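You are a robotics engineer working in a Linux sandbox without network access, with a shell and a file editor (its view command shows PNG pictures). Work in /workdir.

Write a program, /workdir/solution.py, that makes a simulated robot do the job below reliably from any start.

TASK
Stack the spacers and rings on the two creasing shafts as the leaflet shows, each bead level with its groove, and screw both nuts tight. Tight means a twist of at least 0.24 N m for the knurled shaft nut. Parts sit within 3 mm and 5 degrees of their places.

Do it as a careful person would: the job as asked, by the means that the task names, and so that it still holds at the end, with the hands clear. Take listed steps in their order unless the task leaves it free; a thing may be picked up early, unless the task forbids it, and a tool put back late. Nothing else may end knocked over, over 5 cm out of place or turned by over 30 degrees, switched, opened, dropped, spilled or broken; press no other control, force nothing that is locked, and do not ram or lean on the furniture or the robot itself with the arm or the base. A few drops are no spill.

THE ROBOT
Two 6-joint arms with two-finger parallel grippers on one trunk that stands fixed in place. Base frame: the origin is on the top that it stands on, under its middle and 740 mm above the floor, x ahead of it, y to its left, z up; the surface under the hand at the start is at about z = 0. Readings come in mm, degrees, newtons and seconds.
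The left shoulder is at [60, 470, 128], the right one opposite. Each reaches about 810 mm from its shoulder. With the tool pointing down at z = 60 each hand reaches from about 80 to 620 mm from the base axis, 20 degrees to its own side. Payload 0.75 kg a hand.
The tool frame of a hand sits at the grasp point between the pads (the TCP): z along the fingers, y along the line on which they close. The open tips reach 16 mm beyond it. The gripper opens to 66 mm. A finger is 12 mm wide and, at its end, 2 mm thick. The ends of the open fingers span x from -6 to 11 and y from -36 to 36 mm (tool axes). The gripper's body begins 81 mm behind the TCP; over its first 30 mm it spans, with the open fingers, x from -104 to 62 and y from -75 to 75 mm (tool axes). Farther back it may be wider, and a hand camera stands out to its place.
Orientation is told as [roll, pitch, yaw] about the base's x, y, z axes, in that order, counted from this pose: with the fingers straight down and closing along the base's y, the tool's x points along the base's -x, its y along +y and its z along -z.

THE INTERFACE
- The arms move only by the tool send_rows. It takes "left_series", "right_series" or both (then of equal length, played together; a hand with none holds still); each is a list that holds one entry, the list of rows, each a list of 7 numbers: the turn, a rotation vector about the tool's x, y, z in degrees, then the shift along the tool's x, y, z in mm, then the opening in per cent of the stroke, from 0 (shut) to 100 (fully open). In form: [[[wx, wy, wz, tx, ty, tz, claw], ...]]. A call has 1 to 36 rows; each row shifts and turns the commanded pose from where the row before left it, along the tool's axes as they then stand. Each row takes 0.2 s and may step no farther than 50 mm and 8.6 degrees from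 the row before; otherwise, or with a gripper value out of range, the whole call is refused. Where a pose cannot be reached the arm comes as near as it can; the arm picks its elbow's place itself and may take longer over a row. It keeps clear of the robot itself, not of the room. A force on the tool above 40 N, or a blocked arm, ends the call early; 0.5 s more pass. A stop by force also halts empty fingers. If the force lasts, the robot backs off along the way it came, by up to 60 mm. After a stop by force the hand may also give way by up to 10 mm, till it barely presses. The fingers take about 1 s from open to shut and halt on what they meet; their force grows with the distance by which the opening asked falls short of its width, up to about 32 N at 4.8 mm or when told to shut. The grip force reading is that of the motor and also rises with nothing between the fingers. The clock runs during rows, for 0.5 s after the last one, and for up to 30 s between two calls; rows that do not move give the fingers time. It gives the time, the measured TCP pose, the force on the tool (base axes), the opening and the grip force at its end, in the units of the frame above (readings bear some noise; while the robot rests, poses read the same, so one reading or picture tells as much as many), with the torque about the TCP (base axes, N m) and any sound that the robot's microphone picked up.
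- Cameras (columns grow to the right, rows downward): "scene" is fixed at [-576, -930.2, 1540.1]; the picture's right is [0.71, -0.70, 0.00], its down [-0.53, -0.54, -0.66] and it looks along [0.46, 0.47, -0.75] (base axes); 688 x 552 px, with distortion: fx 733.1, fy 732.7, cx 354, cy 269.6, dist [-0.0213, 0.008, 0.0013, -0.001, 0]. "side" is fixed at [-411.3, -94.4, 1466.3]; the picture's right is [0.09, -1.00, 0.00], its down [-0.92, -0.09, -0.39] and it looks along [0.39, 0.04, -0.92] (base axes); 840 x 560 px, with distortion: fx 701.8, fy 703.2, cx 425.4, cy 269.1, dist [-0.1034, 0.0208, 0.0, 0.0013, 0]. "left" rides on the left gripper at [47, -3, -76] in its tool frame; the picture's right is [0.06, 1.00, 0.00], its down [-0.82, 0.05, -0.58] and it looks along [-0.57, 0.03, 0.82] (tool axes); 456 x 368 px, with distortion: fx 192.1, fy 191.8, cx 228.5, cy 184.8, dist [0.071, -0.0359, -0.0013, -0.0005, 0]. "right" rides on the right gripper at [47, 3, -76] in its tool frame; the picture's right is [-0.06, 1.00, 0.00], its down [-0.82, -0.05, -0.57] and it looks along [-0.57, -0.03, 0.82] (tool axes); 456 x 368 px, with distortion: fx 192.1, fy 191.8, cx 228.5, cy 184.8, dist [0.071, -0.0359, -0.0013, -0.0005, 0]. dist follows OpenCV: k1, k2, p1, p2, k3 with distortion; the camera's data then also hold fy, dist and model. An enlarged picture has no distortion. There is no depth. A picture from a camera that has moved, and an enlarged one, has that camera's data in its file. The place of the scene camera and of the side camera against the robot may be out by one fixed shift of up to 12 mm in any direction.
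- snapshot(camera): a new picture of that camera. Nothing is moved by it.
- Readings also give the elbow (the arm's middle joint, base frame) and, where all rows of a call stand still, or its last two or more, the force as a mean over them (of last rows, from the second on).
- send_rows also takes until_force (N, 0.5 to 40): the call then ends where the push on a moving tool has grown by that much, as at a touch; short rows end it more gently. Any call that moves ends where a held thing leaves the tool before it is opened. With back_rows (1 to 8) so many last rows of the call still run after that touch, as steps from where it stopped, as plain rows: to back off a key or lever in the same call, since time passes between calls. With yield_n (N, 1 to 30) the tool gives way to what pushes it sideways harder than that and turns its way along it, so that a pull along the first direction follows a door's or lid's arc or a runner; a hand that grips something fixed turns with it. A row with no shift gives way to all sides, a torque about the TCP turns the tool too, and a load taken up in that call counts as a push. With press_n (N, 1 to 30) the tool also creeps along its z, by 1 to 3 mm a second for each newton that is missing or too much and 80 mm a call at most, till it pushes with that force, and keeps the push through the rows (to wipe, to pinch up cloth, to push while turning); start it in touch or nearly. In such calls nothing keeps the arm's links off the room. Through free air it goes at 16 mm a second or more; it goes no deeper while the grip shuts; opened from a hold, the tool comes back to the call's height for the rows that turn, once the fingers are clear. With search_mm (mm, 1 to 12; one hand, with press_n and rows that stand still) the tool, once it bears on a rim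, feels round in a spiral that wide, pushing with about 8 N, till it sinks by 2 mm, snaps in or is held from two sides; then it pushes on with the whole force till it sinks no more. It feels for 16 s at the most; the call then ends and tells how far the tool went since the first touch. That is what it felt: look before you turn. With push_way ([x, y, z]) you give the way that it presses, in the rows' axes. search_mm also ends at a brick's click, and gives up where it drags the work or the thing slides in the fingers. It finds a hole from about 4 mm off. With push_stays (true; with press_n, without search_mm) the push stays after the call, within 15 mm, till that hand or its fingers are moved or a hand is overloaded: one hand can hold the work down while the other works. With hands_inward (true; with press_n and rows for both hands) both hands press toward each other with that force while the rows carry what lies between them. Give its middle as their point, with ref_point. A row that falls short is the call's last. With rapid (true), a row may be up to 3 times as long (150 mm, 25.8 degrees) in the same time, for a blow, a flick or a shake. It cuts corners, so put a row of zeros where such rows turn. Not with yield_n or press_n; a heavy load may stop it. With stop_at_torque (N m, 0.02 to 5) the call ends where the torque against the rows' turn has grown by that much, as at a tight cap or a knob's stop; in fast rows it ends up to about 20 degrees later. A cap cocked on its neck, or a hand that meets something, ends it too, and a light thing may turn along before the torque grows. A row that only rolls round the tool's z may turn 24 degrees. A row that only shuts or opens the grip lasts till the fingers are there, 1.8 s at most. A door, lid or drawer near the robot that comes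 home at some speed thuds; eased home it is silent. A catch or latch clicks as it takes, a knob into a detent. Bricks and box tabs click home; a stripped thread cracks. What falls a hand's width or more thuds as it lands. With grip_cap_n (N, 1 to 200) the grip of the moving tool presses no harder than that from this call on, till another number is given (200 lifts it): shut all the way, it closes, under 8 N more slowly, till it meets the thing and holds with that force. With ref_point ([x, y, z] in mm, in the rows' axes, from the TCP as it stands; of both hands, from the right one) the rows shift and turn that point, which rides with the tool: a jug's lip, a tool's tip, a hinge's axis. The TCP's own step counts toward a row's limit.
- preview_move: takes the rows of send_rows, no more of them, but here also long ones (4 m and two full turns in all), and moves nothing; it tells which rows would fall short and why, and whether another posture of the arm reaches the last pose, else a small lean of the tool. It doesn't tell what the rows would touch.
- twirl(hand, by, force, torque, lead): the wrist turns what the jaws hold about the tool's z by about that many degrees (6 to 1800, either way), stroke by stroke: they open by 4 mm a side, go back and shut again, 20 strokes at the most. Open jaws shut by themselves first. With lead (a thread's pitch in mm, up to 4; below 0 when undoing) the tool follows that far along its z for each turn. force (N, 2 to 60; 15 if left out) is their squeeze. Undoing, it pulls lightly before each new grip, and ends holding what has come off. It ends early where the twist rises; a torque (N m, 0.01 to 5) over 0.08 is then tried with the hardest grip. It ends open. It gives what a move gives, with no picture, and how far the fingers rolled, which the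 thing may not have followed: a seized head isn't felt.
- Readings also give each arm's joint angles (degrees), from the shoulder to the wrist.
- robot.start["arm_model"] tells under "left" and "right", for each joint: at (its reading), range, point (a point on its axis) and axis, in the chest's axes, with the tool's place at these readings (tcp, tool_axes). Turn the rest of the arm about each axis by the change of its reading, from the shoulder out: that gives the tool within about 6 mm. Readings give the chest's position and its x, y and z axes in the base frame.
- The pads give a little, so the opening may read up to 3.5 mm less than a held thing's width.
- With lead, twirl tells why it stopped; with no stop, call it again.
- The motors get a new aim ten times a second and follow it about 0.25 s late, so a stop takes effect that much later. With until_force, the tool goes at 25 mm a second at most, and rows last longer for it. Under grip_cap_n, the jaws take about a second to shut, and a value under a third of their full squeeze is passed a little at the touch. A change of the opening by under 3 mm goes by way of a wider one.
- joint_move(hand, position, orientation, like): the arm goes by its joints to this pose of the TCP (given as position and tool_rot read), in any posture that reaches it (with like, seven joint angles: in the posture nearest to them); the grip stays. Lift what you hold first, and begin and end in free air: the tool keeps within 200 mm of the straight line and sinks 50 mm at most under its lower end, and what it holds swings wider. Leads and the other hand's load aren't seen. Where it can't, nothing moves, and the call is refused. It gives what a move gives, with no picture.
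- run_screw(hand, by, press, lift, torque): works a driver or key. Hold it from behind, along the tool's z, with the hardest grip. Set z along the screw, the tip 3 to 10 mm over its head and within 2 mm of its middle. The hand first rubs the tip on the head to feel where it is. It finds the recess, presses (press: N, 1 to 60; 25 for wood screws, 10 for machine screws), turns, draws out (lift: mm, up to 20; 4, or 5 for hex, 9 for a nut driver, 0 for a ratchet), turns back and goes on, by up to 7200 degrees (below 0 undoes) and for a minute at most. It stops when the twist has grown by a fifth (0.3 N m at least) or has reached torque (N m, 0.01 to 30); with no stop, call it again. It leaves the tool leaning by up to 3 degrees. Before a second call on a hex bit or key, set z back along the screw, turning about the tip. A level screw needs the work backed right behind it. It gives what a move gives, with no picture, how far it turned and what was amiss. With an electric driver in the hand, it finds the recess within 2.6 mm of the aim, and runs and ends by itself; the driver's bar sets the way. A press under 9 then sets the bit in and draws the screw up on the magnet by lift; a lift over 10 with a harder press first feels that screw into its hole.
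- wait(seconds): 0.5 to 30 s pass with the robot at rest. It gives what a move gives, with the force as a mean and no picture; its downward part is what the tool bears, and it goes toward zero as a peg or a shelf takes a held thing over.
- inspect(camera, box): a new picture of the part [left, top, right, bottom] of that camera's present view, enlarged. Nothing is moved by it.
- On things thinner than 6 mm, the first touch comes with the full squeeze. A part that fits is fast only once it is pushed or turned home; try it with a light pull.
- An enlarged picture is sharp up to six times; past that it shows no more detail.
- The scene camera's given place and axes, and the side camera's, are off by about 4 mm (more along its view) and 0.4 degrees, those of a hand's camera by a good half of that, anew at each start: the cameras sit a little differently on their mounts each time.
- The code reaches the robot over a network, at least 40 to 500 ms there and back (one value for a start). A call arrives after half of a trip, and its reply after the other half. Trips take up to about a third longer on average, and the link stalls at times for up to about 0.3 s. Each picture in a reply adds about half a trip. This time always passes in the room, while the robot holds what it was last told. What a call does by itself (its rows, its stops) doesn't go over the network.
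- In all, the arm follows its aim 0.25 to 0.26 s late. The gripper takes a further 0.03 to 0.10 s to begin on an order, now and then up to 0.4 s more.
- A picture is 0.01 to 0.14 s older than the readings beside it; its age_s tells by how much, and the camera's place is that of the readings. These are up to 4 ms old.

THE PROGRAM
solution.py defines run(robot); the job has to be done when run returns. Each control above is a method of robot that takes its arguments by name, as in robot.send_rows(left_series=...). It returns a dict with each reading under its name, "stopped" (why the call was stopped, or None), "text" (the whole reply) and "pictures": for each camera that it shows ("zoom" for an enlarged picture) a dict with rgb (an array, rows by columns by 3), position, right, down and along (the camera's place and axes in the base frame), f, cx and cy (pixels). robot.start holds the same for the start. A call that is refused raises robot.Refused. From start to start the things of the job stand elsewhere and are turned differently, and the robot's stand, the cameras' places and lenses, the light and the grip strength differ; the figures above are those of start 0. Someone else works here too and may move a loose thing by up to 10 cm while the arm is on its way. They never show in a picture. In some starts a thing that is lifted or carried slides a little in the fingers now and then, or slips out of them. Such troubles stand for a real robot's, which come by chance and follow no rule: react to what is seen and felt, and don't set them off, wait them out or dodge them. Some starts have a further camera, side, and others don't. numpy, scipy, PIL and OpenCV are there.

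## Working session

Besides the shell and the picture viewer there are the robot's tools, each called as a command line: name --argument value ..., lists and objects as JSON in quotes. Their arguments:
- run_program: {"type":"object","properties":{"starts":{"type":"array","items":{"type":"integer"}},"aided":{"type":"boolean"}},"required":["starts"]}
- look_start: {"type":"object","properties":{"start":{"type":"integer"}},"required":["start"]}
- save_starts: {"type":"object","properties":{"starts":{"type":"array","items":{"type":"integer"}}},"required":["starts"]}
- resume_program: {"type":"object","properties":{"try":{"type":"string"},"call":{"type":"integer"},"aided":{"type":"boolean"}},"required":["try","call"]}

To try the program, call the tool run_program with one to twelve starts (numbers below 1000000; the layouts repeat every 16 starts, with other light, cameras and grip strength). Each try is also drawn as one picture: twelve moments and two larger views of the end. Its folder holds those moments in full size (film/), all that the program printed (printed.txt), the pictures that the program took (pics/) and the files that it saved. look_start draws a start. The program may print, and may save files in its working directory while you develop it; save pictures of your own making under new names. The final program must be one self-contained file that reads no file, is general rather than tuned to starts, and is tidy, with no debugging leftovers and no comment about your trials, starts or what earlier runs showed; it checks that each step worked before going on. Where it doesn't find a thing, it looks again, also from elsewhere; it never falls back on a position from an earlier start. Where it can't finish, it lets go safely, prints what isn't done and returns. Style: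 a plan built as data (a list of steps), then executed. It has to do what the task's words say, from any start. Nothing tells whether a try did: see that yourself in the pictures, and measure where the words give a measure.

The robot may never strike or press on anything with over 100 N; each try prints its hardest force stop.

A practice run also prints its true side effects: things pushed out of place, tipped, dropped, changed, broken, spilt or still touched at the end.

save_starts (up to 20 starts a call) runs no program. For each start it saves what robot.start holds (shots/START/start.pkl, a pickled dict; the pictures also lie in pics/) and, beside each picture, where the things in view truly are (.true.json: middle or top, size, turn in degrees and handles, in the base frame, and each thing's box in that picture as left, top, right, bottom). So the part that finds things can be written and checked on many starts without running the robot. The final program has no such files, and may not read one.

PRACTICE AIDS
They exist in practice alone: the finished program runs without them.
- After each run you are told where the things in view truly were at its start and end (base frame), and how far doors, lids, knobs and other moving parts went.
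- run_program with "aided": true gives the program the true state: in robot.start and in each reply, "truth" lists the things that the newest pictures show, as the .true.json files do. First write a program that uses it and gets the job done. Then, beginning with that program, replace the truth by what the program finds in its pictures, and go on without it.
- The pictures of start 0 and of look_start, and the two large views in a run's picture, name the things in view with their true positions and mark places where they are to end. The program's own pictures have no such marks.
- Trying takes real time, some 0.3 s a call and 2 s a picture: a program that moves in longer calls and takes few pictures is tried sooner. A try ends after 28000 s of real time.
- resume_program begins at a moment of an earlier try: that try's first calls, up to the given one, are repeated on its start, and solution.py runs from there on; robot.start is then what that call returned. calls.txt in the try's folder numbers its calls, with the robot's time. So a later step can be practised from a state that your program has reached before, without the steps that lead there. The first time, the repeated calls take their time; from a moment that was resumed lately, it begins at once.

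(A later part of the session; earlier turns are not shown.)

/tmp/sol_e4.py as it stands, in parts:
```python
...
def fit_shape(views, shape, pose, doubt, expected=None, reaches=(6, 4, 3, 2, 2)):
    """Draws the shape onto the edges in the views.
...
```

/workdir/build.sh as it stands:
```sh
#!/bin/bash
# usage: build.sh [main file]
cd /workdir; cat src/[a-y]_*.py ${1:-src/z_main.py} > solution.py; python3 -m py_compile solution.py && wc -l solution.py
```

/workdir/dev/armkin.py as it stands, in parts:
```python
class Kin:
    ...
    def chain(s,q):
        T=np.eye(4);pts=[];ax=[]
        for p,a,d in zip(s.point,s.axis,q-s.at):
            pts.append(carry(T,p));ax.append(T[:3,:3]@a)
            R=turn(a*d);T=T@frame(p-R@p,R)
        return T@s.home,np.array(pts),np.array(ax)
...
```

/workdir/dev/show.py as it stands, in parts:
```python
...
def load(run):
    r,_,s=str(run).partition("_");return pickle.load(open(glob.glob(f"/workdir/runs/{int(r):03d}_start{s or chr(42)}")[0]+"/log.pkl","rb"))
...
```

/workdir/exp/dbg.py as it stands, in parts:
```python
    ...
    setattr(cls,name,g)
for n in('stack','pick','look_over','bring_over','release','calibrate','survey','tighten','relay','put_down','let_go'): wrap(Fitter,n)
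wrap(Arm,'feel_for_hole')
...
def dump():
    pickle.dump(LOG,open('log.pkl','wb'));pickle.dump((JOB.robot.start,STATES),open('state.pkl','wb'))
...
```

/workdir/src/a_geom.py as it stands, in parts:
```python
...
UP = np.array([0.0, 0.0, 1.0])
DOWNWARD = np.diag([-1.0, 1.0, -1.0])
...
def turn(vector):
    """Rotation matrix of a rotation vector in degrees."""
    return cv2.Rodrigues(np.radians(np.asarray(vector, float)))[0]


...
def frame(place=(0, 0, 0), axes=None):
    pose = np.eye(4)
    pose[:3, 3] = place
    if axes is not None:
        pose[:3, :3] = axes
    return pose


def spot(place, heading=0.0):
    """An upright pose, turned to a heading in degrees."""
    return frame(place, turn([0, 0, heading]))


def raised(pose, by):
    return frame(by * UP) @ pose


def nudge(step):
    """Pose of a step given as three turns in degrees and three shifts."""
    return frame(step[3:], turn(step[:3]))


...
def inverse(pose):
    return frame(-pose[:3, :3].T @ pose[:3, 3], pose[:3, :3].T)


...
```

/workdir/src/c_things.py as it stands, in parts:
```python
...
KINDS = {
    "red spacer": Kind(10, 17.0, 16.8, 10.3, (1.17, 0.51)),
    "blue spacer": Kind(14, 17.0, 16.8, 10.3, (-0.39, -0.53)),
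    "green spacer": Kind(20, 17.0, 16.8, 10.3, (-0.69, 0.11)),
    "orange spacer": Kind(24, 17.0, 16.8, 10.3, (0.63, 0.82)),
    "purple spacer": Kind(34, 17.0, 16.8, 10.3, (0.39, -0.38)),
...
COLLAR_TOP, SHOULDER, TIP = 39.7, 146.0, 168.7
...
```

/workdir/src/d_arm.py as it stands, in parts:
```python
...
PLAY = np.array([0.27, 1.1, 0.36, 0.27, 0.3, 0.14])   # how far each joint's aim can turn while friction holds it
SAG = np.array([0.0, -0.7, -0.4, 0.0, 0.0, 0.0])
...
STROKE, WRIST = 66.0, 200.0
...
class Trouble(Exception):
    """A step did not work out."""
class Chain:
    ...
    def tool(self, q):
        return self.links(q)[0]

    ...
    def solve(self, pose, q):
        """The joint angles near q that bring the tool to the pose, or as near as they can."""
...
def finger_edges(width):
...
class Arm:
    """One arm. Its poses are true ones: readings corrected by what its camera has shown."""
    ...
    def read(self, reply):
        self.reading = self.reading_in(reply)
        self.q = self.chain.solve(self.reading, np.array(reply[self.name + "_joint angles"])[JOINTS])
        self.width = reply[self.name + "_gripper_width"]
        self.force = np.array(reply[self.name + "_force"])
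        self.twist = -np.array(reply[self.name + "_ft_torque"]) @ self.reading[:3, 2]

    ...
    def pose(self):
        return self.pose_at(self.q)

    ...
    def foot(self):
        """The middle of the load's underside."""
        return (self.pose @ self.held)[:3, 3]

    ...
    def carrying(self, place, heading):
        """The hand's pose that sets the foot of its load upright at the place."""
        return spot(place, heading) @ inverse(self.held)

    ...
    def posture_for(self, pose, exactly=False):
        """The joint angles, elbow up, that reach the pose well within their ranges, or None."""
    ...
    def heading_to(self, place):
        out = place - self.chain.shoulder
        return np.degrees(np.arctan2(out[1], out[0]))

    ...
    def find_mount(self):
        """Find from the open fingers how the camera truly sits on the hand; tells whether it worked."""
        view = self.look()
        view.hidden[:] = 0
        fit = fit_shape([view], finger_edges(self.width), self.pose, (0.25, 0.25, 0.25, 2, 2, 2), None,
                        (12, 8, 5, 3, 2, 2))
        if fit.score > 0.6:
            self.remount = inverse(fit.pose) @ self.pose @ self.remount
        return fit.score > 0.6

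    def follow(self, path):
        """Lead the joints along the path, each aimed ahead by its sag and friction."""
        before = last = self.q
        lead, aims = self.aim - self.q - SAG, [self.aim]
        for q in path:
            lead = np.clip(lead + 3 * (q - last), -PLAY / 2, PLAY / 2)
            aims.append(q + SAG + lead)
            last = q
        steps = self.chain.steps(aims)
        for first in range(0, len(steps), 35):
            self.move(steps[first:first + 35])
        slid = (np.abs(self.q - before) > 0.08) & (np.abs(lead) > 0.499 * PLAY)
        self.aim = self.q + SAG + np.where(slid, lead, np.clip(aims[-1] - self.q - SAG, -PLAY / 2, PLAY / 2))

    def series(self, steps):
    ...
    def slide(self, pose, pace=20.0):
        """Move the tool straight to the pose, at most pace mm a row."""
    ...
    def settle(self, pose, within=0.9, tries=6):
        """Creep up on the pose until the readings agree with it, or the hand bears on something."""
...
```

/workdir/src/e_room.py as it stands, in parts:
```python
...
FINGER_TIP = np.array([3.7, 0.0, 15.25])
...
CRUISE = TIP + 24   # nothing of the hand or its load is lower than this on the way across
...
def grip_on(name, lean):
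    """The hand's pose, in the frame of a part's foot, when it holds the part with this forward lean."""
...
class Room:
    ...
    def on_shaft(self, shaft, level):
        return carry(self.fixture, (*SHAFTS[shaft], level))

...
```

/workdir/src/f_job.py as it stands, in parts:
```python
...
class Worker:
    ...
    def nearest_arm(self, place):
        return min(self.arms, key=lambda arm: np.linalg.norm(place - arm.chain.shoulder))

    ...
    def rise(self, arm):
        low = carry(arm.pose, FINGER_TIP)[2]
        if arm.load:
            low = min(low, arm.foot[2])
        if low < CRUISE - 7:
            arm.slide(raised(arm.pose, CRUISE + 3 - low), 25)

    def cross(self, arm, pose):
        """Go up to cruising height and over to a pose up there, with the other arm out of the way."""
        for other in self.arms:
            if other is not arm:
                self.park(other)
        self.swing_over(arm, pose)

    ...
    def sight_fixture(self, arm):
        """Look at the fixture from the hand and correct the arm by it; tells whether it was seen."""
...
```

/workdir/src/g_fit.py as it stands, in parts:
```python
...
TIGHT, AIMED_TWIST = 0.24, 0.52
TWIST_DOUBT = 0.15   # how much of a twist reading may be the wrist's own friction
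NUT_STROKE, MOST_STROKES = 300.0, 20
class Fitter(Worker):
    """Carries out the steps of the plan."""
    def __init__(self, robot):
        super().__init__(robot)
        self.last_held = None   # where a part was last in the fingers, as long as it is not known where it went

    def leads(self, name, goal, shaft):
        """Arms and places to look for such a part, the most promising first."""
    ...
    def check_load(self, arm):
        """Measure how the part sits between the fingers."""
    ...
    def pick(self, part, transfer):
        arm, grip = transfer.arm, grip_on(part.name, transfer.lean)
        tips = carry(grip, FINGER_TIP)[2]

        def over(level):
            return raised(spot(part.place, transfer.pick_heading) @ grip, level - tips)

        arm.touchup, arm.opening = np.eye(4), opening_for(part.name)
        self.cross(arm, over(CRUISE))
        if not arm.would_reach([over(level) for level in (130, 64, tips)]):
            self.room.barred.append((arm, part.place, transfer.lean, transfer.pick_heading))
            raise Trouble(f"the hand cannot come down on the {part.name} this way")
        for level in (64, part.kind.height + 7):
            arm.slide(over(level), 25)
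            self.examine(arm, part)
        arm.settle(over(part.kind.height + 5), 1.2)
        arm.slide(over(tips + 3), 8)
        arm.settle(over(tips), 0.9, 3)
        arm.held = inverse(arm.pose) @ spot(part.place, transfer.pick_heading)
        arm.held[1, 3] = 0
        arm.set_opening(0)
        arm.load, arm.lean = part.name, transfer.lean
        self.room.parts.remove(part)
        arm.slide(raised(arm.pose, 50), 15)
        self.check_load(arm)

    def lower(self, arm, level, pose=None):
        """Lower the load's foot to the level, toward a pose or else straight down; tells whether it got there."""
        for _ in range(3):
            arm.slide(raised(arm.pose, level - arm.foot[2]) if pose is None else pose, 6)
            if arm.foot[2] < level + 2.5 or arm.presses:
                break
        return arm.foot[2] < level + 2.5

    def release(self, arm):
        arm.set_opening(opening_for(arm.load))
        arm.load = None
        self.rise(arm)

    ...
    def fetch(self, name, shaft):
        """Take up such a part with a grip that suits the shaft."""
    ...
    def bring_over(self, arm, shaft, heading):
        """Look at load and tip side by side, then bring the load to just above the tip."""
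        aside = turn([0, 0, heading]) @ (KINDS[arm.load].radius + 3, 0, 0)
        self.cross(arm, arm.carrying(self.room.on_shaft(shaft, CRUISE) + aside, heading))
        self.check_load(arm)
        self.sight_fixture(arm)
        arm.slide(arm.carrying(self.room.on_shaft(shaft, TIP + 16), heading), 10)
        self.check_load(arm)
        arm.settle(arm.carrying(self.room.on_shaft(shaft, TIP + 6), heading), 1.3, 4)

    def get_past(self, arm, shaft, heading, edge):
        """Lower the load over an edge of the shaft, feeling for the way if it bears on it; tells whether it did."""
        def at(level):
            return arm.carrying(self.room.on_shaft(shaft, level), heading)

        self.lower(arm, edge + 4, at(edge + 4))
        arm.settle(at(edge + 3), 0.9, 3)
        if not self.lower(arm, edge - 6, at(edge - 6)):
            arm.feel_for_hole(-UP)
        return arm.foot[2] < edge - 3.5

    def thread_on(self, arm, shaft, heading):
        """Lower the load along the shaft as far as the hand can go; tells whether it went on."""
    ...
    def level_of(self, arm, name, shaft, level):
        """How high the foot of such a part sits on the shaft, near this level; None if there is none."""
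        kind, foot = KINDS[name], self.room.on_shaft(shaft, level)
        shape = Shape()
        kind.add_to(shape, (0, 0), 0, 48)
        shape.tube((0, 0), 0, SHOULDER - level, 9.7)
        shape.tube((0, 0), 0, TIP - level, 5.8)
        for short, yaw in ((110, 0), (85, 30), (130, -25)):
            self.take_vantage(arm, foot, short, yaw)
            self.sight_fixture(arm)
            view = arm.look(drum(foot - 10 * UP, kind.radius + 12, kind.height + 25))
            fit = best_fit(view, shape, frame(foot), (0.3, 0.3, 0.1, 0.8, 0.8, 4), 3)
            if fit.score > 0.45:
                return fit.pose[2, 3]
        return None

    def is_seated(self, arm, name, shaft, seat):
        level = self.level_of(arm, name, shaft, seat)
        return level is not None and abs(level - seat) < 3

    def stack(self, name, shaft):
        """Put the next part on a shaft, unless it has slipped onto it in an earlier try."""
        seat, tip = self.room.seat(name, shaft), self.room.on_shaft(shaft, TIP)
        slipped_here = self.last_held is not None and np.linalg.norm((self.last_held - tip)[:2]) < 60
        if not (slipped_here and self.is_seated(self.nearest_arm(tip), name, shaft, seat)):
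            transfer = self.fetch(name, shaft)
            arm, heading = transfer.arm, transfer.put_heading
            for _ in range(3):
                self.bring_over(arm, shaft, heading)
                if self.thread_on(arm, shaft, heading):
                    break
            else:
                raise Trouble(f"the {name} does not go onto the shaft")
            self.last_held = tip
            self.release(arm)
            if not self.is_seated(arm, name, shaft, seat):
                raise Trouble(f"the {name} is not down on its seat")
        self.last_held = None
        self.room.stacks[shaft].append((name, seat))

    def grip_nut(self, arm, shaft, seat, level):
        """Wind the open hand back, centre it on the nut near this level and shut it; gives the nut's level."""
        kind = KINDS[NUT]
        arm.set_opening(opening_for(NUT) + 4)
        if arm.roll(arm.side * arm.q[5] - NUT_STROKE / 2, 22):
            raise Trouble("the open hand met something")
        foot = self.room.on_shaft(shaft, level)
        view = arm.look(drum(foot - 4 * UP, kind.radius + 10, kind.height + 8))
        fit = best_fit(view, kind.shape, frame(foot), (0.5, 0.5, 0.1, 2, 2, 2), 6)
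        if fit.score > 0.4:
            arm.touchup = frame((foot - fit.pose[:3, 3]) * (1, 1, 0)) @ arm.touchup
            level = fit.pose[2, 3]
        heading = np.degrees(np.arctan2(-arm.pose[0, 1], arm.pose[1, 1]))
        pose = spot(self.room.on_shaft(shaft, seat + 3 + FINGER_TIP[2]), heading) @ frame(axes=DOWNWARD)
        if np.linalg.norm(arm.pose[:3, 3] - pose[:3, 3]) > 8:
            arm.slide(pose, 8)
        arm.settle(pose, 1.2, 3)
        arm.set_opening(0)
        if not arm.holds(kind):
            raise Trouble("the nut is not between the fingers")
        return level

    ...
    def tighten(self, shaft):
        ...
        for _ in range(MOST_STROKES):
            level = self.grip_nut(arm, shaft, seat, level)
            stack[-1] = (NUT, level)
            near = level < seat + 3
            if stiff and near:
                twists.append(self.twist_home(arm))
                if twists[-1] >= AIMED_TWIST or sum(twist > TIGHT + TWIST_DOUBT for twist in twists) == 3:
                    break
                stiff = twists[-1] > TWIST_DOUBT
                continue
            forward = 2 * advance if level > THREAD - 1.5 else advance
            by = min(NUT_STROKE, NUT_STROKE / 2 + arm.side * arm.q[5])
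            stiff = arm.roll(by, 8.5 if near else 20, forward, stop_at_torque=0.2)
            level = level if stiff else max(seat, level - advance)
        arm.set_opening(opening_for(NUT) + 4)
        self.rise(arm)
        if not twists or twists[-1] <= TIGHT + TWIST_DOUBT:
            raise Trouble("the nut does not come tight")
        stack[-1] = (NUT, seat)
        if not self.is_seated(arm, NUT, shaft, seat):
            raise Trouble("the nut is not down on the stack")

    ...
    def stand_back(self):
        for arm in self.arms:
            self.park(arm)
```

```bash
cd /workdir; python3 - <<'EOF'
def sub(path, old, new):
    s=open(path).read(); assert s.count(old)==1,(path,old,s.count(old)); open(path,'w').write(s.replace(old,new))
sub('src/d_arm.py','''        fit = fit_shape([view], finger_edges(self.width), self.pose, (0.25, 0.25, 0.25, 2, 2, 2), None,
                        (12, 8, 5, 3, 2, 2))
        if fit.score > 0.6:
            self.remount = inverse(fit.pose) @ self.pose @ self.remount
        return fit.score > 0.6
''','''        shape, pose = finger_edges(self.width), self.pose
        fits = [fit_shape([view], shape, pose @ frame((x, y, z)), (0.25, 0.25, 0.25, 2, 2, 2), pose, (8, 5, 3, 2, 2))
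                for x in (-5, 0, 5) for y in (-5, -1.7, 1.7, 5) for z in (-4, 0, 4)]
        fit = max(fits, key=lambda fit: fit.score)
        if fit.score > 0.72:
            self.remount = inverse(fit.pose) @ pose @ self.remount
        return fit.score > 0.72
''')
sub('src/d_arm.py','''        self.aim = self.q + SAG + np.where(slid, lead, np.clip(aims[-1] - self.q - SAG, -PLAY / 2, PLAY / 2))
''','''        lead = np.where(slid, lead, np.clip(aims[-1] - self.q - SAG, -PLAY / 2, PLAY / 2))
        self.aim = aims[-1] if self.presses else self.q + SAG + lead
''')
EOF
cat > exp/e8.py <<'EOF'
import pickle
def run(robot):
    J=Fitter(robot);J.stand_back();rng=np.random.default_rng(1);D=[];RAW=[]
    _m=Arm.move
    def move(self,steps):
        q0=self.q.copy();c0=self.cmd.copy()
        _m(self,steps)
        for s in steps: self.cmd=self.cmd@nudge(np.round(s,4))
        RAW.append((self.name,q0,self.q.copy(),self.chain.solve(c0,q0),self.chain.solve(self.cmd,self.q),len(steps)))
    for arm in J.arms: arm.cmd=arm.chain.tool(arm.aim)
    Arm.move=move
    for arm,y,lean,yaw in((J.arms[0],70,0,0),(J.arms[1],70,24,0),(J.arms[1],-40,0,15),(J.arms[0],70,-12,-15)):
        p=np.array([180.,y,0]);h=arm.heading_to(p)+yaw
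        at=lambda z,d=0: spot(p+(z+45)*UP+d,h)@grip_on('red spacer',lean)
        J.cross(arm,at(CRUISE))
        for k in range(32):
            v=k%4;d=np.r_[rng.normal(0,1,2),0]
            arm.slide(at(CRUISE,d+turn([0,0,h])@(20,0,0)),10);arm.slide(at(TIP+16,d),10)
            E=[]
            def go(z,pace):
                arm.slide(at(z),pace);E.append(arm.pose[:3,3]-at(z)[:3,3])
            if v==0: go(TIP+4,6);go(160,6);go(144,6)
            if v==1: go(TIP+4,6);go(160,6);go(152,2);go(144,2)
            if v==2: go(TIP+4,6);go(160,6);go(155,6);go(151,6);go(147.5,6);go(144,6)
            if v==3: go(TIP+4,6);go(160,2);go(144,1.5)
            D.append((arm.name,lean,v,E))
    pickle.dump((robot.start,D,RAW),open('probe.pkl','wb'))
EOF
./build.sh "src/z_main.py exp/e8.py"
```

```text
1632 solution.py
```

run_program --starts '[4,14]' --aided true

```text
start 4: the program ran to its end; ended at 1325 s after 776 calls; force stops 0; side effects: none; picture: runs/021_start4/film.png
truly, at the start (base frame, mm): blue spacer middle [184.0, -189.0, 7.0], turned 2.0 degrees; brass bead ring middle [263.0, 150.0, 7.0], turned -78.0 degrees; silver spacer middle [25.0, 129.0, 21.0], turned -168.0 degrees; brass bead ring middle [292.0, 306.0, 7.0], turned -158.0 degrees; orange spacer middle [266.0, -41.0, 12.0], turned -100.0 degrees; red spacer middle [175.0, 185.0, 5.0], turned -54.0 degrees; black groove ring middle [268.0, 25.0, 11.0], turned 12.0 degrees; purple spacer middle [269.0, -150.0, 17.0], turned 134.0 degrees; black groove ring middle [375.0, -270.0, 11.0], turned -104.0 degrees; green spacer middle [168.0, -336.0, 10.0], turned -4.0 degrees; knurled shaft nut middle [275.0, 413.0, 8.0], turned 152.0 degrees; knurled shaft nut middle [98.0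, -184.0, 8.0], turned -128.0 degrees; leaflet middle [435.0, 8.0, 133.0], turned -94.0 degrees; rubber feed roller middle [252.0, -635.0, 24.0], turned 180.0 degrees; roller rest middle [215.0, -635.0, 14.0], turned -90.0 degrees; brass glue roller middle [180.0, -641.0, 25.0], turned 180.0 degrees
truly, at the end (base frame, mm): blue spacer middle [184.0, -189.0, 7.0], turned 2.0 degrees; brass bead ring middle [263.0, 150.0, 7.0], turned -78.0 degrees; silver spacer middle [25.0, 129.0, 21.0], turned -168.0 degrees; brass bead ring middle [292.0, 306.0, 7.0], turned -158.0 degrees; orange spacer middle [266.0, -41.0, 12.0], turned -100.0 degrees; red spacer middle [175.0, 185.0, 5.0], turned -54.0 degrees; black groove ring middle [268.0, 25.0, 11.0], turned 12.0 degrees; purple spacer middle [269.0, -150.0, 17.0], turned 134.0 degrees; black groove ring middle [375.0, -270.0, 11.0], turned -104.0 degrees; green spacer middle [168.0, -336.0, 10.0], turned -4.0 degrees; knurled shaft nut middle [275.0, 413.0, 8.0], turned 152.0 degrees; knurled shaft nut middle [98.0, -184.0, 8.0], turned -128.0 degrees; leaflet middle [435.0, 8.0, 133.0], turned -94.0 degrees; rubber feed roller middle [252.0, -635.0, 24.0], turned 180.0 degrees; roller rest middle [215.0, -635.0, 14.0], turned -90.0 degrees; brass glue roller middle [180.0, -641.0, 25.0], turned 180.0 degrees

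start 14: the program ran to its end; ended at 1564 s after 776 calls; force stops 0; side effects: none; picture: runs/021_start14/film.png
truly, at the start (base frame, mm): blue spacer middle [215.0, -16.0, 7.0], turned 16.0 degrees; brass bead ring middle [13.0, 127.0, 7.0], turned 168.0 degrees; silver spacer middle [219.0, 73.0, 21.0], turned -175.0 degrees; brass bead ring middle [126.0, 175.0, 7.0], turned 115.0 degrees; orange spacer middle [163.0, 298.0, 12.0], turned 82.0 degrees; red spacer middle [-38.0, 271.0, 5.0], turned 91.0 degrees; black groove ring middle [236.0, -327.0, 11.0], turned 45.0 degrees; purple spacer middle [56.0, -256.0, 17.0], turned 0.0 degrees; black groove ring middle [15.0, -333.0, 11.0], turned 159.0 degrees; green spacer middle [236.0, -150.0, 10.0], turned 169.0 degrees; knurled shaft nut middle [77.0, 318.0, 8.0], turned -61.0 degrees; knurled shaft nut middle [-5.0, -168.0, 8.0], turned -77.0 degrees; rubber feed roller middle [202.0, -685.0, 24.0], turned -180.0 degrees
truly, at the end (base frame, mm): blue spacer middle [215.0, -16.0, 7.0], turned 16.0 degrees; brass bead ring middle [13.0, 127.0, 7.0], turned 168.0 degrees; silver spacer middle [219.0, 73.0, 21.0], turned -175.0 degrees; brass bead ring middle [126.0, 175.0, 7.0], turned 115.0 degrees; orange spacer middle [163.0, 298.0, 12.0], turned 82.0 degrees; red spacer middle [-38.0, 271.0, 5.0], turned 91.0 degrees; black groove ring middle [236.0, -327.0, 11.0], turned 45.0 degrees; purple spacer middle [56.0, -256.0, 17.0], turned 0.0 degrees; black groove ring middle [15.0, -333.0, 11.0], turned 159.0 degrees; green spacer middle [236.0, -150.0, 10.0], turned 169.0 degrees; knurled shaft nut middle [77.0, 318.0, 8.0], turned -61.0 degrees; knurled shaft nut middle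 [-5.0, -168.0, 8.0], turned -77.0 degrees; leaflet middle [414.0, 55.0, 133.0], turned -103.0 degrees; rubber feed roller middle [202.0, -685.0, 24.0], turned -180.0 degrees; roller rest middle [165.0, -685.0, 14.0], turned -90.0 degrees; brass glue roller middle [130.0, -690.0, 25.0], turned -180.0 degrees
```

```bash
cd /workdir/dev; cat > t15.py <<'EOF'
from common import *
R=sys.argv[1]
for s in(4,14):
    S,D,RAW=pickle.load(open(f'../runs/{R}_start{s}/probe.pkl','rb'))
    for v in range(4):
        E=np.array([d[3] for d in D if d[2]==v]);lat=np.hypot(E[...,0],E[...,1])
        print(s,v,'median',np.median(lat,0),'max',lat.max(0),'z',E[...,2].mean(0),E[...,2].std(0),'per posture',lat[:,-1].reshape(4,-1).mean(1))
S,D,RAW=pickle.load(open(f'../runs/{R}_start4/probe.pkl','rb'))
for r in RAW[30:62]: print(r[0][0],r[5],'dq',r[2]-r[1],'cmd-q',r[4]-r[2])
EOF
python3 t15.py 021
```

```text
4 0 median [0.66 0.91 0.79] max [1.66 2.51 1.7 ] z [0.45 0.43 0.58] [0.71 1.19 1.57] per posture [0.94 0.89 0.49 0.74]
4 1 median [0.8  0.84 0.6  0.57] max [1.87 1.82 1.26 1.5 ] z [0.54 0.27 0.43 0.57] [0.68 1.19 1.52 1.46] per posture [0.67 0.66 0.68 0.52]
4 2 median [0.68 0.84 0.48 0.66 0.76 0.66] max [1.85 1.94 1.06 2.15 2.29 1.97] z [ 0.47  0.69  0.35 -0.21  0.48  0.73] [0.52 1.19 1.33 1.48 0.92 2.16] per posture [0.91 0.85 0.57 0.53]
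4 3 median [0.73 0.62 0.7 ] max [1.54 1.77 1.81] z [0.36 0.33 0.8 ] [0.39 0.8  1.42] per posture [0.71 0.63 0.9  0.76]
14 0 median [0.83 0.65 0.78] max [1.97 1.79 3.12] z [0.22 0.48 0.19] [0.63 0.96 1.47] per posture [0.62 1.12 0.76 0.82]
14 1 median [0.55 0.63 0.59 0.64] max [1.49 1.55 1.89 1.82] z [0.36 0.38 0.48 0.83] [0.72 0.87 1.09 1.34] per posture [1.01 0.72 0.59 0.55]
14 2 median [0.66 0.61 0.71 0.64 0.52 0.72] max [2.32 2.3  1.74 1.46 1.4  1.7 ] z [0.2  0.4  1.09 0.43 0.65 0.48] [0.5  0.89 1.16 1.08 1.4  1.43] per posture [0.68 0.76 0.75 0.62]
14 3 median [0.86 0.73 0.69] max [1.95 2.01 1.69] z [0.25 0.57 0.97] [0.52 0.9  1.27] per posture [0.91 0.89 0.72 0.67]
l 7 dq [  0.03   5.56 -16.41   0.3   11.64  -0.15] cmd-q [ 0.07 -0.77 -0.11 -0.26 -0.06  0.12]
l 4 dq [ 0.13 -4.49  7.49 -0.1  -3.4   0.01] cmd-q [ 0.03 -2.3   1.05 -0.54 -0.82  0.29]
l 5 dq [-0.01 -0.79  3.66 -0.1  -3.07  0.28] cmd-q [-0.17 -2.12  0.76 -0.43 -0.61  0.08]
l 5 dq [-0.05 -0.3   2.89  0.3  -2.69 -0.53] cmd-q [-0.2  -1.85  0.3  -0.36 -0.23  0.24]
l 6 dq [-0.07 -0.03  0.71 -0.3  -0.78  0.42] cmd-q [-0.17 -1.04  0.78 -0.52 -0.63  0.27]
l 9 dq [-0.    0.01  2.83  0.2  -2.64 -0.3 ] cmd-q [ 0.02 -0.53 -0.04 -0.35  0.08  0.32]
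l 8 dq [  0.21   5.68 -18.09  -0.1   13.01   0.21] cmd-q [ 0.02 -0.55 -0.36 -0.63 -0.14  0.46]
l 5 dq [-0.05 -4.57  8.18 -0.2  -4.41  0.42] cmd-q [-0.14 -2.01  0.53 -0.44 -0.32  0.16]
l 5 dq [-0.22 -0.71  3.32  0.61 -2.3  -0.66] cmd-q [-0.12 -1.93  0.44 -0.56 -0.31  0.23]
l 5 dq [ 0.26 -0.4   2.93 -0.6  -2.64  0.21] cmd-q [-0.02 -1.64  0.13 -0.63 -0.18  0.38]
l 3 dq [-0.05  0.02  0.66 -0.   -0.88  0.36] cmd-q [-0.41 -0.73  0.18 -0.15 -0.15 -0.  ]
l 3 dq [-0.31  0.2   0.44  0.5  -0.35 -0.29] cmd-q [-0.21 -0.55  0.59 -0.45 -0.55 -0.07]
l 3 dq [ 0.08 -0.01  1.29 -0.2  -1.18 -0.22] cmd-q [ 0.17 -0.6   0.38 -0.82 -0.43  0.1 ]
l 1 dq [ 0.21 -0.01  0.47 -0.2  -0.76  0.01] cmd-q [ 0.09 -0.63  0.37 -0.72 -0.22  0.39]
l 8 dq [  0.08   5.08 -16.23  -0.    11.75   0.15] cmd-q [-0.13 -0.42 -0.63 -0.36  0.19  0.35]
l 4 dq [-0.09 -4.08  6.85  0.1  -3.07  0.23] cmd-q [-0.14 -2.13  0.76 -0.37 -0.63  0.19]
l 5 dq [-0.08 -0.8   3.5   0.1  -3.1   0.03] cmd-q [-0.15 -2.04  0.72 -0.47 -0.39 -0.21]
l 9 dq [-0.04 -0.24  2.65  0.   -2.21 -0.54] cmd-q [-0.09 -1.91  0.76 -0.73 -0.46  0.08]
l 14 dq [ 0.19 -0.17  3.24 -0.5  -3.07  0.09] cmd-q [-0.11 -1.53  0.72 -0.33 -0.54  0.42]
l 8 dq [ -0.18   5.32 -16.36   0.81  11.54   0.4 ] cmd-q [-0.15 -0.55 -0.36 -0.47 -0.17  0.18]
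l 4 dq [ 0.05 -4.26  7.05 -0.41 -3.39  0.07] cmd-q [-0.01 -1.87  0.62 -0.74 -0.66 -0.19]
l 5 dq [-0.01 -0.72  3.63 -0.1  -3.11 -0.42] cmd-q [-0.07 -1.7   0.37 -0.63 -0.18 -0.04]
l 5 dq [ 0.02 -0.02  2.38 -0.   -1.86  0.02] cmd-q [-0.12 -1.74  0.48 -0.36 -0.36  0.22]
l 5 dq [-0.01 -0.07  3.04  0.3  -2.97  0.19] cmd-q [-0.2  -1.76  0.7  -0.56 -0.65  0.16]
l 8 dq [  0.14   4.92 -15.73  -0.3   10.91   0.02] cmd-q [ 0.1  -0.34 -0.66 -0.74  0.13  0.11]
l 4 dq [ 0.06 -3.75  6.29  0.   -2.74  0.06] cmd-q [-0.08 -2.09  0.8  -0.37 -0.62  0.1 ]
l 5 dq [-0.21 -0.99  3.89  0.1  -2.9  -0.1 ] cmd-q [-0.17 -2.01  0.67 -0.37 -0.56 -0.04]
l 5 dq [-0.   -0.21  2.74 -0.   -2.54 -0.  ] cmd-q [-0.12 -1.93  0.51 -0.36 -0.5  -0.08]
l 6 dq [ 0.03  0.03  1.31 -0.   -1.44  0.03] cmd-q [-0.09 -1.9   0.68 -0.36 -0.55 -0.16]
l 7 dq [ 0.05 -0.17  1.97 -0.   -1.81 -0.05] cmd-q [-0.21 -1.77  0.41 -0.36 -0.32 -0.19]
l 8 dq [ -0.09   5.49 -17.2    0.2   12.21   0.05] cmd-q [-0.12 -0.62 -0.17 -0.58 -0.26 -0.3 ]
l 4 dq [ 0.05 -4.32  7.38 -0.41 -3.66 -0.32] cmd-q [-0.04 -2.13  1.07 -0.64 -0.83 -0.03]
```

```bash
cd /workdir; python3 - <<'EOF'
def sub(path, old, new):
    s=open(path).read(); assert s.count(old)==1,(path,old,s.count(old)); open(path,'w').write(s.replace(old,new))
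G='src/g_fit.py'
sub(G,'''        self.last_held = None   # where a part was last in the fingers, as long as it is not known where it went
''','''        self.last_held = None   # where a part was last in the fingers, as long as it is not known where it went
        self.threaded = False   # whether that was with the shaft through it
''')
sub(G,'''        arm.settle(over(tips), 0.9, 3)
''','''        arm.settle(over(tips), 0.9, 3)
        if arm.presses:
            arm.slide(raised(arm.pose, 1.5), 8)
''')
sub(G,'''    def lower(self, arm, level, pose=None):
        """Lower the load's foot to the level, toward a pose or else straight down; tells whether it got there."""
        for _ in range(3):
            arm.slide(raised(arm.pose, level - arm.foot[2]) if pose is None else pose, 6)
''','''    def lower(self, arm, level, pose=None, pace=6.0):
        """Lower the load's foot to the level, toward a pose or else straight down; tells whether it got there."""
        for _ in range(3):
            arm.slide(raised(arm.pose, level - arm.foot[2]) if pose is None else pose, pace)
''')
sub(G,'''        aside = turn([0, 0, heading]) @ (KINDS[arm.load].radius + 3, 0, 0)
        self.cross(arm, arm.carrying(self.room.on_shaft(shaft, CRUISE) + aside, heading))
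        self.check_load(arm)
        self.sight_fixture(arm)
        arm.slide(arm.carrying(self.room.on_shaft(shaft, TIP + 16), heading), 10)
        self.check_load(arm)
        arm.settle(arm.carrying(self.room.on_shaft(shaft, TIP + 6), heading), 1.3, 4)
''','''        aside = turn([0, 0, heading]) @ (KINDS[arm.load].radius + 3, 0, 0)
        poses = [arm.carrying(self.room.on_shaft(shaft, CRUISE) + share * aside, heading) for share in (1, 0.5, 0)]
        self.cross(arm, next((pose for pose in poses if arm.posture_for(pose) is not None), poses[-1]))
        self.check_load(arm)
        self.sight_fixture(arm)
        arm.slide(arm.carrying(self.room.on_shaft(shaft, TIP + 20), heading), 10)
        self.check_load(arm)
''')
sub(G,'''        self.lower(arm, edge + 4, at(edge + 4))
        arm.settle(at(edge + 3), 0.9, 3)
        if not self.lower(arm, edge - 6, at(edge - 6)):
''','''        for _ in range(3):   # the joints hold a line best while none of them turns back
            self.lower(arm, edge + 12, at(edge + 12))
            self.lower(arm, edge + 5, at(edge + 5), 2)
            if np.linalg.norm((arm.foot - self.room.on_shaft(shaft, edge))[:2]) < 1.3:
                break
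        if not self.lower(arm, edge - 6, at(edge - 6), 2):
''')
sub(G,'''            if fit.score > 0.45:
                return fit.pose[2, 3]''','''            if fit.score > 0.55:
                return fit.pose[2, 3]''')
s=open(G).read()
a=s.index('    def stack(self, name, shaft):');b=s.index('    def grip_nut(')
s=s[:a]+'''    def astride(self, shaft, level, heading):
        """The upright hand's pose with its fingertips on both sides of the shaft at the level."""
        return spot(self.room.on_shaft(shaft, level), heading) @ frame(axes=DOWNWARD) @ frame(-FINGER_TIP)

    def press_level(self, arm, name, shaft, spin):
        """Press with both fingertips on the face of a part that may hang cocked on the shaft."""
        height, heading = KINDS[name].height, arm.heading_to(self.room.on_shaft(shaft, 0)) + spin
        top = max(self.room.seat(name, shaft), SHOULDER) + height + 10
        arm.opening = 24.5
        self.cross(arm, self.astride(shaft, max(CRUISE, top), heading))
        arm.slide(self.astride(shaft, top + 8, heading), 10)
        arm.settle(self.astride(shaft, top, heading), 1.2, 4)
        for level in np.arange(top - 4, max(self.room.seat(name, shaft) + height, SHOULDER - 10), -4):
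            arm.slide(self.astride(shaft, level, heading), 3)
            if arm.presses:
                break
        self.rise(arm)
        arm.opening = STROKE

    def see_down(self, arm, name, shaft):
        """Tells whether the part is on its seat, after helping it down if it was not."""
        seat = self.room.seat(name, shaft)
        for spin in (90, 0, 45):
            if self.is_seated(arm, name, shaft, seat):
                return True
            arm = self.nearest_arm(self.room.on_shaft(shaft, 0))
            self.press_level(arm, name, shaft, -arm.side * spin)
        return self.is_seated(arm, name, shaft, seat)

    def stack(self, name, shaft):
        """Put the next part on a shaft, unless it has got onto it in an earlier try."""
        tip = self.room.on_shaft(shaft, TIP)
        slipped_here = self.last_held is not None and np.linalg.norm((self.last_held - tip)[:2]) < 25
        seated = slipped_here and self.see_down(self.nearest_arm(tip), name, shaft)
        if not seated and not self.threaded:
            transfer = self.fetch(name, shaft)
            arm, heading = transfer.arm, transfer.put_heading
            for _ in range(3):
                self.bring_over(arm, shaft, heading)
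                if self.thread_on(arm, shaft, heading):
                    break
            else:
                raise Trouble(f"the {name} does not go onto the shaft")
            self.last_held, self.threaded = tip, True
            self.release(arm)
            seated = self.see_down(arm, name, shaft)
        if not seated:
            raise Trouble(f"the {name} is not down on its seat")
        self.last_held, self.threaded = None, False
        self.room.stacks[shaft].append((name, self.room.seat(name, shaft)))

'''+s[b:]
s=s.replace("if not twists or twists[-1] <= TIGHT + TWIST_DOUBT:","if max(twists, default=0) <= TIGHT + TWIST_DOUBT:").replace("TWIST_DOUBT = 0.15 ","TWIST_DOUBT = 0.12 ").replace("stiff = twists[-1] > TWIST_DOUBT","stiff = twists[-1] > 0.2")
open(G,'w').write(s)
sub('exp/dbg.py',"'put_down','let_go')","'put_down','let_go','press_level')")
EOF
cat > exp/e9.py <<'EOF'
# cock the thin parts on purpose
_gp=Fitter.get_past
def get_past(self,arm,shaft,heading,edge):
    if edge<TIP:
        d=turn([0,0,heading])@(np.random.choice([2.6,-2.6]),0,0)
        for lv in(edge+10,edge+4,edge-3,edge-8): self.lower(arm,lv,arm.carrying(self.room.on_shaft(shaft,lv)+d,heading))
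        return True
    return _gp(self,arm,shaft,heading,edge)
Fitter.get_past=get_past
_mp=make_plan
def make_plan(): return _mp()[:8]
EOF
./build.sh "src/z_main.py exp/dbg.py exp/e9.py"
```

```text
1733 solution.py
```

run_program --starts '[4,14,2,13]' --aided true

```text
start 4: the program ran to its end; ended at 323 s after 229 calls; force stops 0; side effects: none; picture: runs/022_start4/film.png
truly, at the start (base frame, mm): blue spacer middle [184.0, -189.0, 7.0], turned 2.0 degrees; brass bead ring middle [263.0, 150.0, 7.0], turned -78.0 degrees; silver spacer middle [25.0, 129.0, 21.0], turned -168.0 degrees; brass bead ring middle [292.0, 306.0, 7.0], turned -158.0 degrees; orange spacer middle [266.0, -41.0, 12.0], turned -100.0 degrees; red spacer middle [175.0, 185.0, 5.0], turned -54.0 degrees; black groove ring middle [268.0, 25.0, 11.0], turned 12.0 degrees; purple spacer middle [269.0, -150.0, 17.0], turned 134.0 degrees; black groove ring middle [375.0, -270.0, 11.0], turned -104.0 degrees; green spacer middle [168.0, -336.0, 10.0], turned -4.0 degrees; knurled shaft nut middle [275.0, 413.0, 8.0], turned 152.0 degrees; knurled shaft nut middle [98.0, -184.0, 8.0], turned -128.0 degrees; leaflet middle [435.0, 8.0, 133.0], turned -94.0 degrees; rubber feed roller middle [252.0, -635.0, 24.0], turned 180.0 degrees; roller rest middle [215.0, -635.0, 14.0], turned -90.0 degrees; brass glue roller middle [180.0, -641.0, 25.0], turned 180.0 degrees
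truly, at the end (base frame, mm): blue spacer middle [180.0, 70.0, 47.0], turned -27.0 degrees; brass bead ring middle [263.0, 150.0, 7.0], turned -78.0 degrees; silver spacer middle [25.0, 129.0, 21.0], turned -168.0 degrees; brass bead ring middle [180.0, 70.0, 61.0], turned 162.0 degrees; orange spacer middle [266.0, -41.0, 12.0], turned -100.0 degrees; red spacer middle [180.0, -40.0, 45.0], turned -35.0 degrees; black groove ring middle [268.0, 25.0, 11.0], turned 12.0 degrees; purple spacer middle [269.0, -150.0, 17.0], turned 134.0 degrees; black groove ring middle [180.0, -40.0, 61.0], turned 38.0 degrees; green spacer middle [168.0, -336.0, 10.0], turned -4.0 degrees; knurled shaft nut middle [275.0, 413.0, 8.0], turned 152.0 degrees; knurled shaft nut middle [98.0, -184.0, 8.0], turned -128.0 degrees; rubber feed roller middle [252.0, -635.0, 24.0], turned 180.0 degrees; roller rest middle [215.0, -635.0, 14.0], turned -90.0 degrees; brass glue roller middle [180.0, -641.0, 25.0], turned 180.0 degrees
Setback in 'put a blue spacer on the bead shaft': the blue spacer is not where it was
Both shafts are stacked and both nuts are tight.

start 14: the program ran to its end; ended at 415 s after 240 calls; force stops 0; side effects: none; picture: runs/022_start14/film.png
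truly, at the start (base frame, mm): blue spacer middle [215.0, -16.0, 7.0], turned 16.0 degrees; brass bead ring middle [13.0, 127.0, 7.0], turned 168.0 degrees; silver spacer middle [219.0, 73.0, 21.0], turned -175.0 degrees; brass bead ring middle [126.0, 175.0, 7.0], turned 115.0 degrees; orange spacer middle [163.0, 298.0, 12.0], turned 82.0 degrees; red spacer middle [-38.0, 271.0, 5.0], turned 91.0 degrees; black groove ring middle [236.0, -327.0, 11.0], turned 45.0 degrees; purple spacer middle [56.0, -256.0, 17.0], turned 0.0 degrees; black groove ring middle [15.0, -333.0, 11.0], turned 159.0 degrees; green spacer middle [236.0, -150.0, 10.0], turned 169.0 degrees; knurled shaft nut middle [77.0, 318.0, 8.0], turned -61.0 degrees; knurled shaft nut middle [-5.0, -168.0, 8.0], turned -77.0 degrees; rubber feed roller middle [202.0, -685.0, 24.0], turned -180.0 degrees
truly, at the end (base frame, mm): blue spacer middle [130.0, 20.0, 47.0], turned 101.0 degrees; brass bead ring middle [130.0, 20.0, 61.0], turned -128.0 degrees; silver spacer middle [219.0, 73.0, 21.0], turned -175.0 degrees; brass bead ring middle [126.0, 175.0, 7.0], turned 115.0 degrees; orange spacer middle [163.0, 298.0, 12.0], turned 82.0 degrees; red spacer middle [130.0, -90.0, 45.0], turned -159.0 degrees; black groove ring middle [130.0, -90.0, 61.0], turned 86.0 degrees; purple spacer middle [56.0, -256.0, 17.0], turned 0.0 degrees; black groove ring middle [15.0, -333.0, 11.0], turned 159.0 degrees; green spacer middle [236.0, -150.0, 10.0], turned 169.0 degrees; knurled shaft nut middle [77.0, 318.0, 8.0], turned -61.0 degrees; knurled shaft nut middle [-5.0, -168.0, 8.0], turned -77.0 degrees; rubber feed roller middle [202.0, -685.0, 24.0], turned -180.0 degrees; roller rest middle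 [165.0, -685.0, 14.0], turned -90.0 degrees; brass glue roller middle [130.0, -690.0, 25.0], turned -180.0 degrees
Both shafts are stacked and both nuts are tight.

start 2: the program ran to its end; ended at 387 s after 282 calls; force stops 0; side effects: none; picture: runs/022_start2/film.png
truly, at the start (base frame, mm): blue spacer middle [219.0, -185.0, 7.0], turned -171.0 degrees; brass bead ring middle [136.0, 224.0, 7.0], turned 7.0 degrees; silver spacer middle [61.0, 321.0, 21.0], turned -10.0 degrees; brass bead ring middle [165.0, 352.0, 7.0], turned -93.0 degrees; orange spacer middle [260.0, 213.0, 12.0], turned 144.0 degrees; red spacer middle [280.0, 76.0, 5.0], turned -66.0 degrees; black groove ring middle [-1.0, -219.0, 11.0], turned -32.0 degrees; purple spacer middle [299.0, -18.0, 17.0], turned 161.0 degrees; black groove ring middle [167.0, -292.0, 11.0], turned 175.0 degrees; green spacer middle [134.0, -168.0, 10.0], turned 37.0 degrees; knurled shaft nut middle [29.0, 102.0, 8.0], turned -86.0 degrees; knurled shaft nut middle [30.0, -90.0, 8.0], turned -50.0 degrees; rubber feed roller middle [252.0, -635.0, 24.0], turned 180.0 degrees; roller rest middle [215.0, -635.0, 14.0], turned -90.0 degrees; brass glue roller middle [180.0, -641.0, 25.0], turned 180.0 degrees; glue trough middle [70.0, -645.0, 14.0], turned -90.0 degrees
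truly, at the end (base frame, mm): blue spacer middle [180.0, 70.0, 47.0], turned -147.0 degrees; brass bead ring middle [180.0, 70.0, 61.0], turned 8.0 degrees; silver spacer middle [61.0, 321.0, 21.0], turned -10.0 degrees; brass bead ring middle [165.0, 352.0, 7.0], turned -93.0 degrees; orange spacer middle [260.0, 213.0, 12.0], turned 144.0 degrees; red spacer middle [180.0, -40.0, 45.0], turned -67.0 degrees; black groove ring middle [-1.0, -219.0, 11.0], turned -32.0 degrees; purple spacer middle [299.0, -18.0, 17.0], turned 161.0 degrees; black groove ring middle [180.0, -40.0, 61.0], turned 179.0 degrees; green spacer middle [134.0, -168.0, 10.0], turned 37.0 degrees; knurled shaft nut middle [29.0, 102.0, 8.0], turned -86.0 degrees; knurled shaft nut middle [30.0, -90.0, 8.0], turned -50.0 degrees; rubber feed roller middle [252.0, -635.0, 24.0], turned 180.0 degrees; roller rest middle [215.0, -635.0, 14.0], turned -90.0 degrees; brass glue roller middle [180.0, -641.0, 25.0], turned 180.0 degrees
Both shafts are stacked and both nuts are tight.

start 13: the program ran to its end; ended at 346 s after 210 calls; force stops 0; side effects: none; picture: runs/022_start13/film.png
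truly, at the start (base frame, mm): blue spacer middle [6.0, -336.0, 7.0], turned -138.0 degrees; brass bead ring middle [13.0, 207.0, 7.0], turned -39.0 degrees; silver spacer middle [138.0, 178.0, 21.0], turned 150.0 degrees; brass bead ring middle [75.0, 330.0, 7.0], turned -137.0 degrees; orange spacer middle [216.0, 286.0, 12.0], turned 19.0 degrees; red spacer middle [213.0, 106.0, 5.0], turned -149.0 degrees; black groove ring middle [233.0, -89.0, 11.0], turned 40.0 degrees; purple spacer middle [205.0, -233.0, 17.0], turned 28.0 degrees; black groove ring middle [122.0, -254.0, 11.0], turned 33.0 degrees; green spacer middle [207.0, -348.0, 10.0], turned 28.0 degrees; knurled shaft nut middle [11.0, 102.0, 8.0], turned 56.0 degrees; knurled shaft nut middle [-45.0, -227.0, 8.0], turned 111.0 degrees; leaflet middle [403.0, -50.0, 133.0], turned -90.0 degrees; rubber feed roller middle [202.0, -685.0, 24.0], turned -180.0 degrees; roller rest middle [165.0, -685.0, 14.0], turned -90.0 degrees
truly, at the end (base frame, mm): blue spacer middle [130.0, 20.0, 47.0], turned 83.0 degrees; brass bead ring middle [130.0, 20.0, 61.0], turned -16.0 degrees; silver spacer middle [138.0, 178.0, 21.0], turned 150.0 degrees; brass bead ring middle [75.0, 330.0, 7.0], turned -137.0 degrees; orange spacer middle [216.0, 286.0, 12.0], turned 19.0 degrees; red spacer middle [130.0, -90.0, 45.0], turned -162.0 degrees; black groove ring middle [233.0, -89.0, 11.0], turned 40.0 degrees; purple spacer middle [205.0, -233.0, 17.0], turned 28.0 degrees; black groove ring middle [130.0, -90.0, 61.0], turned 35.0 degrees; green spacer middle [207.0, -348.0, 10.0], turned 28.0 degrees; knurled shaft nut middle [11.0, 102.0, 8.0], turned 56.0 degrees; knurled shaft nut middle [-45.0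, -227.0, 8.0], turned 111.0 degrees; rubber feed roller middle [202.0, -685.0, 24.0], turned -180.0 degrees; roller rest middle [165.0, -685.0, 14.0], turned -90.0 degrees; brass glue roller middle [130.0, -690.0, 25.0], turned -180.0 degrees
Both shafts are stacked and both nuts are tight.
```

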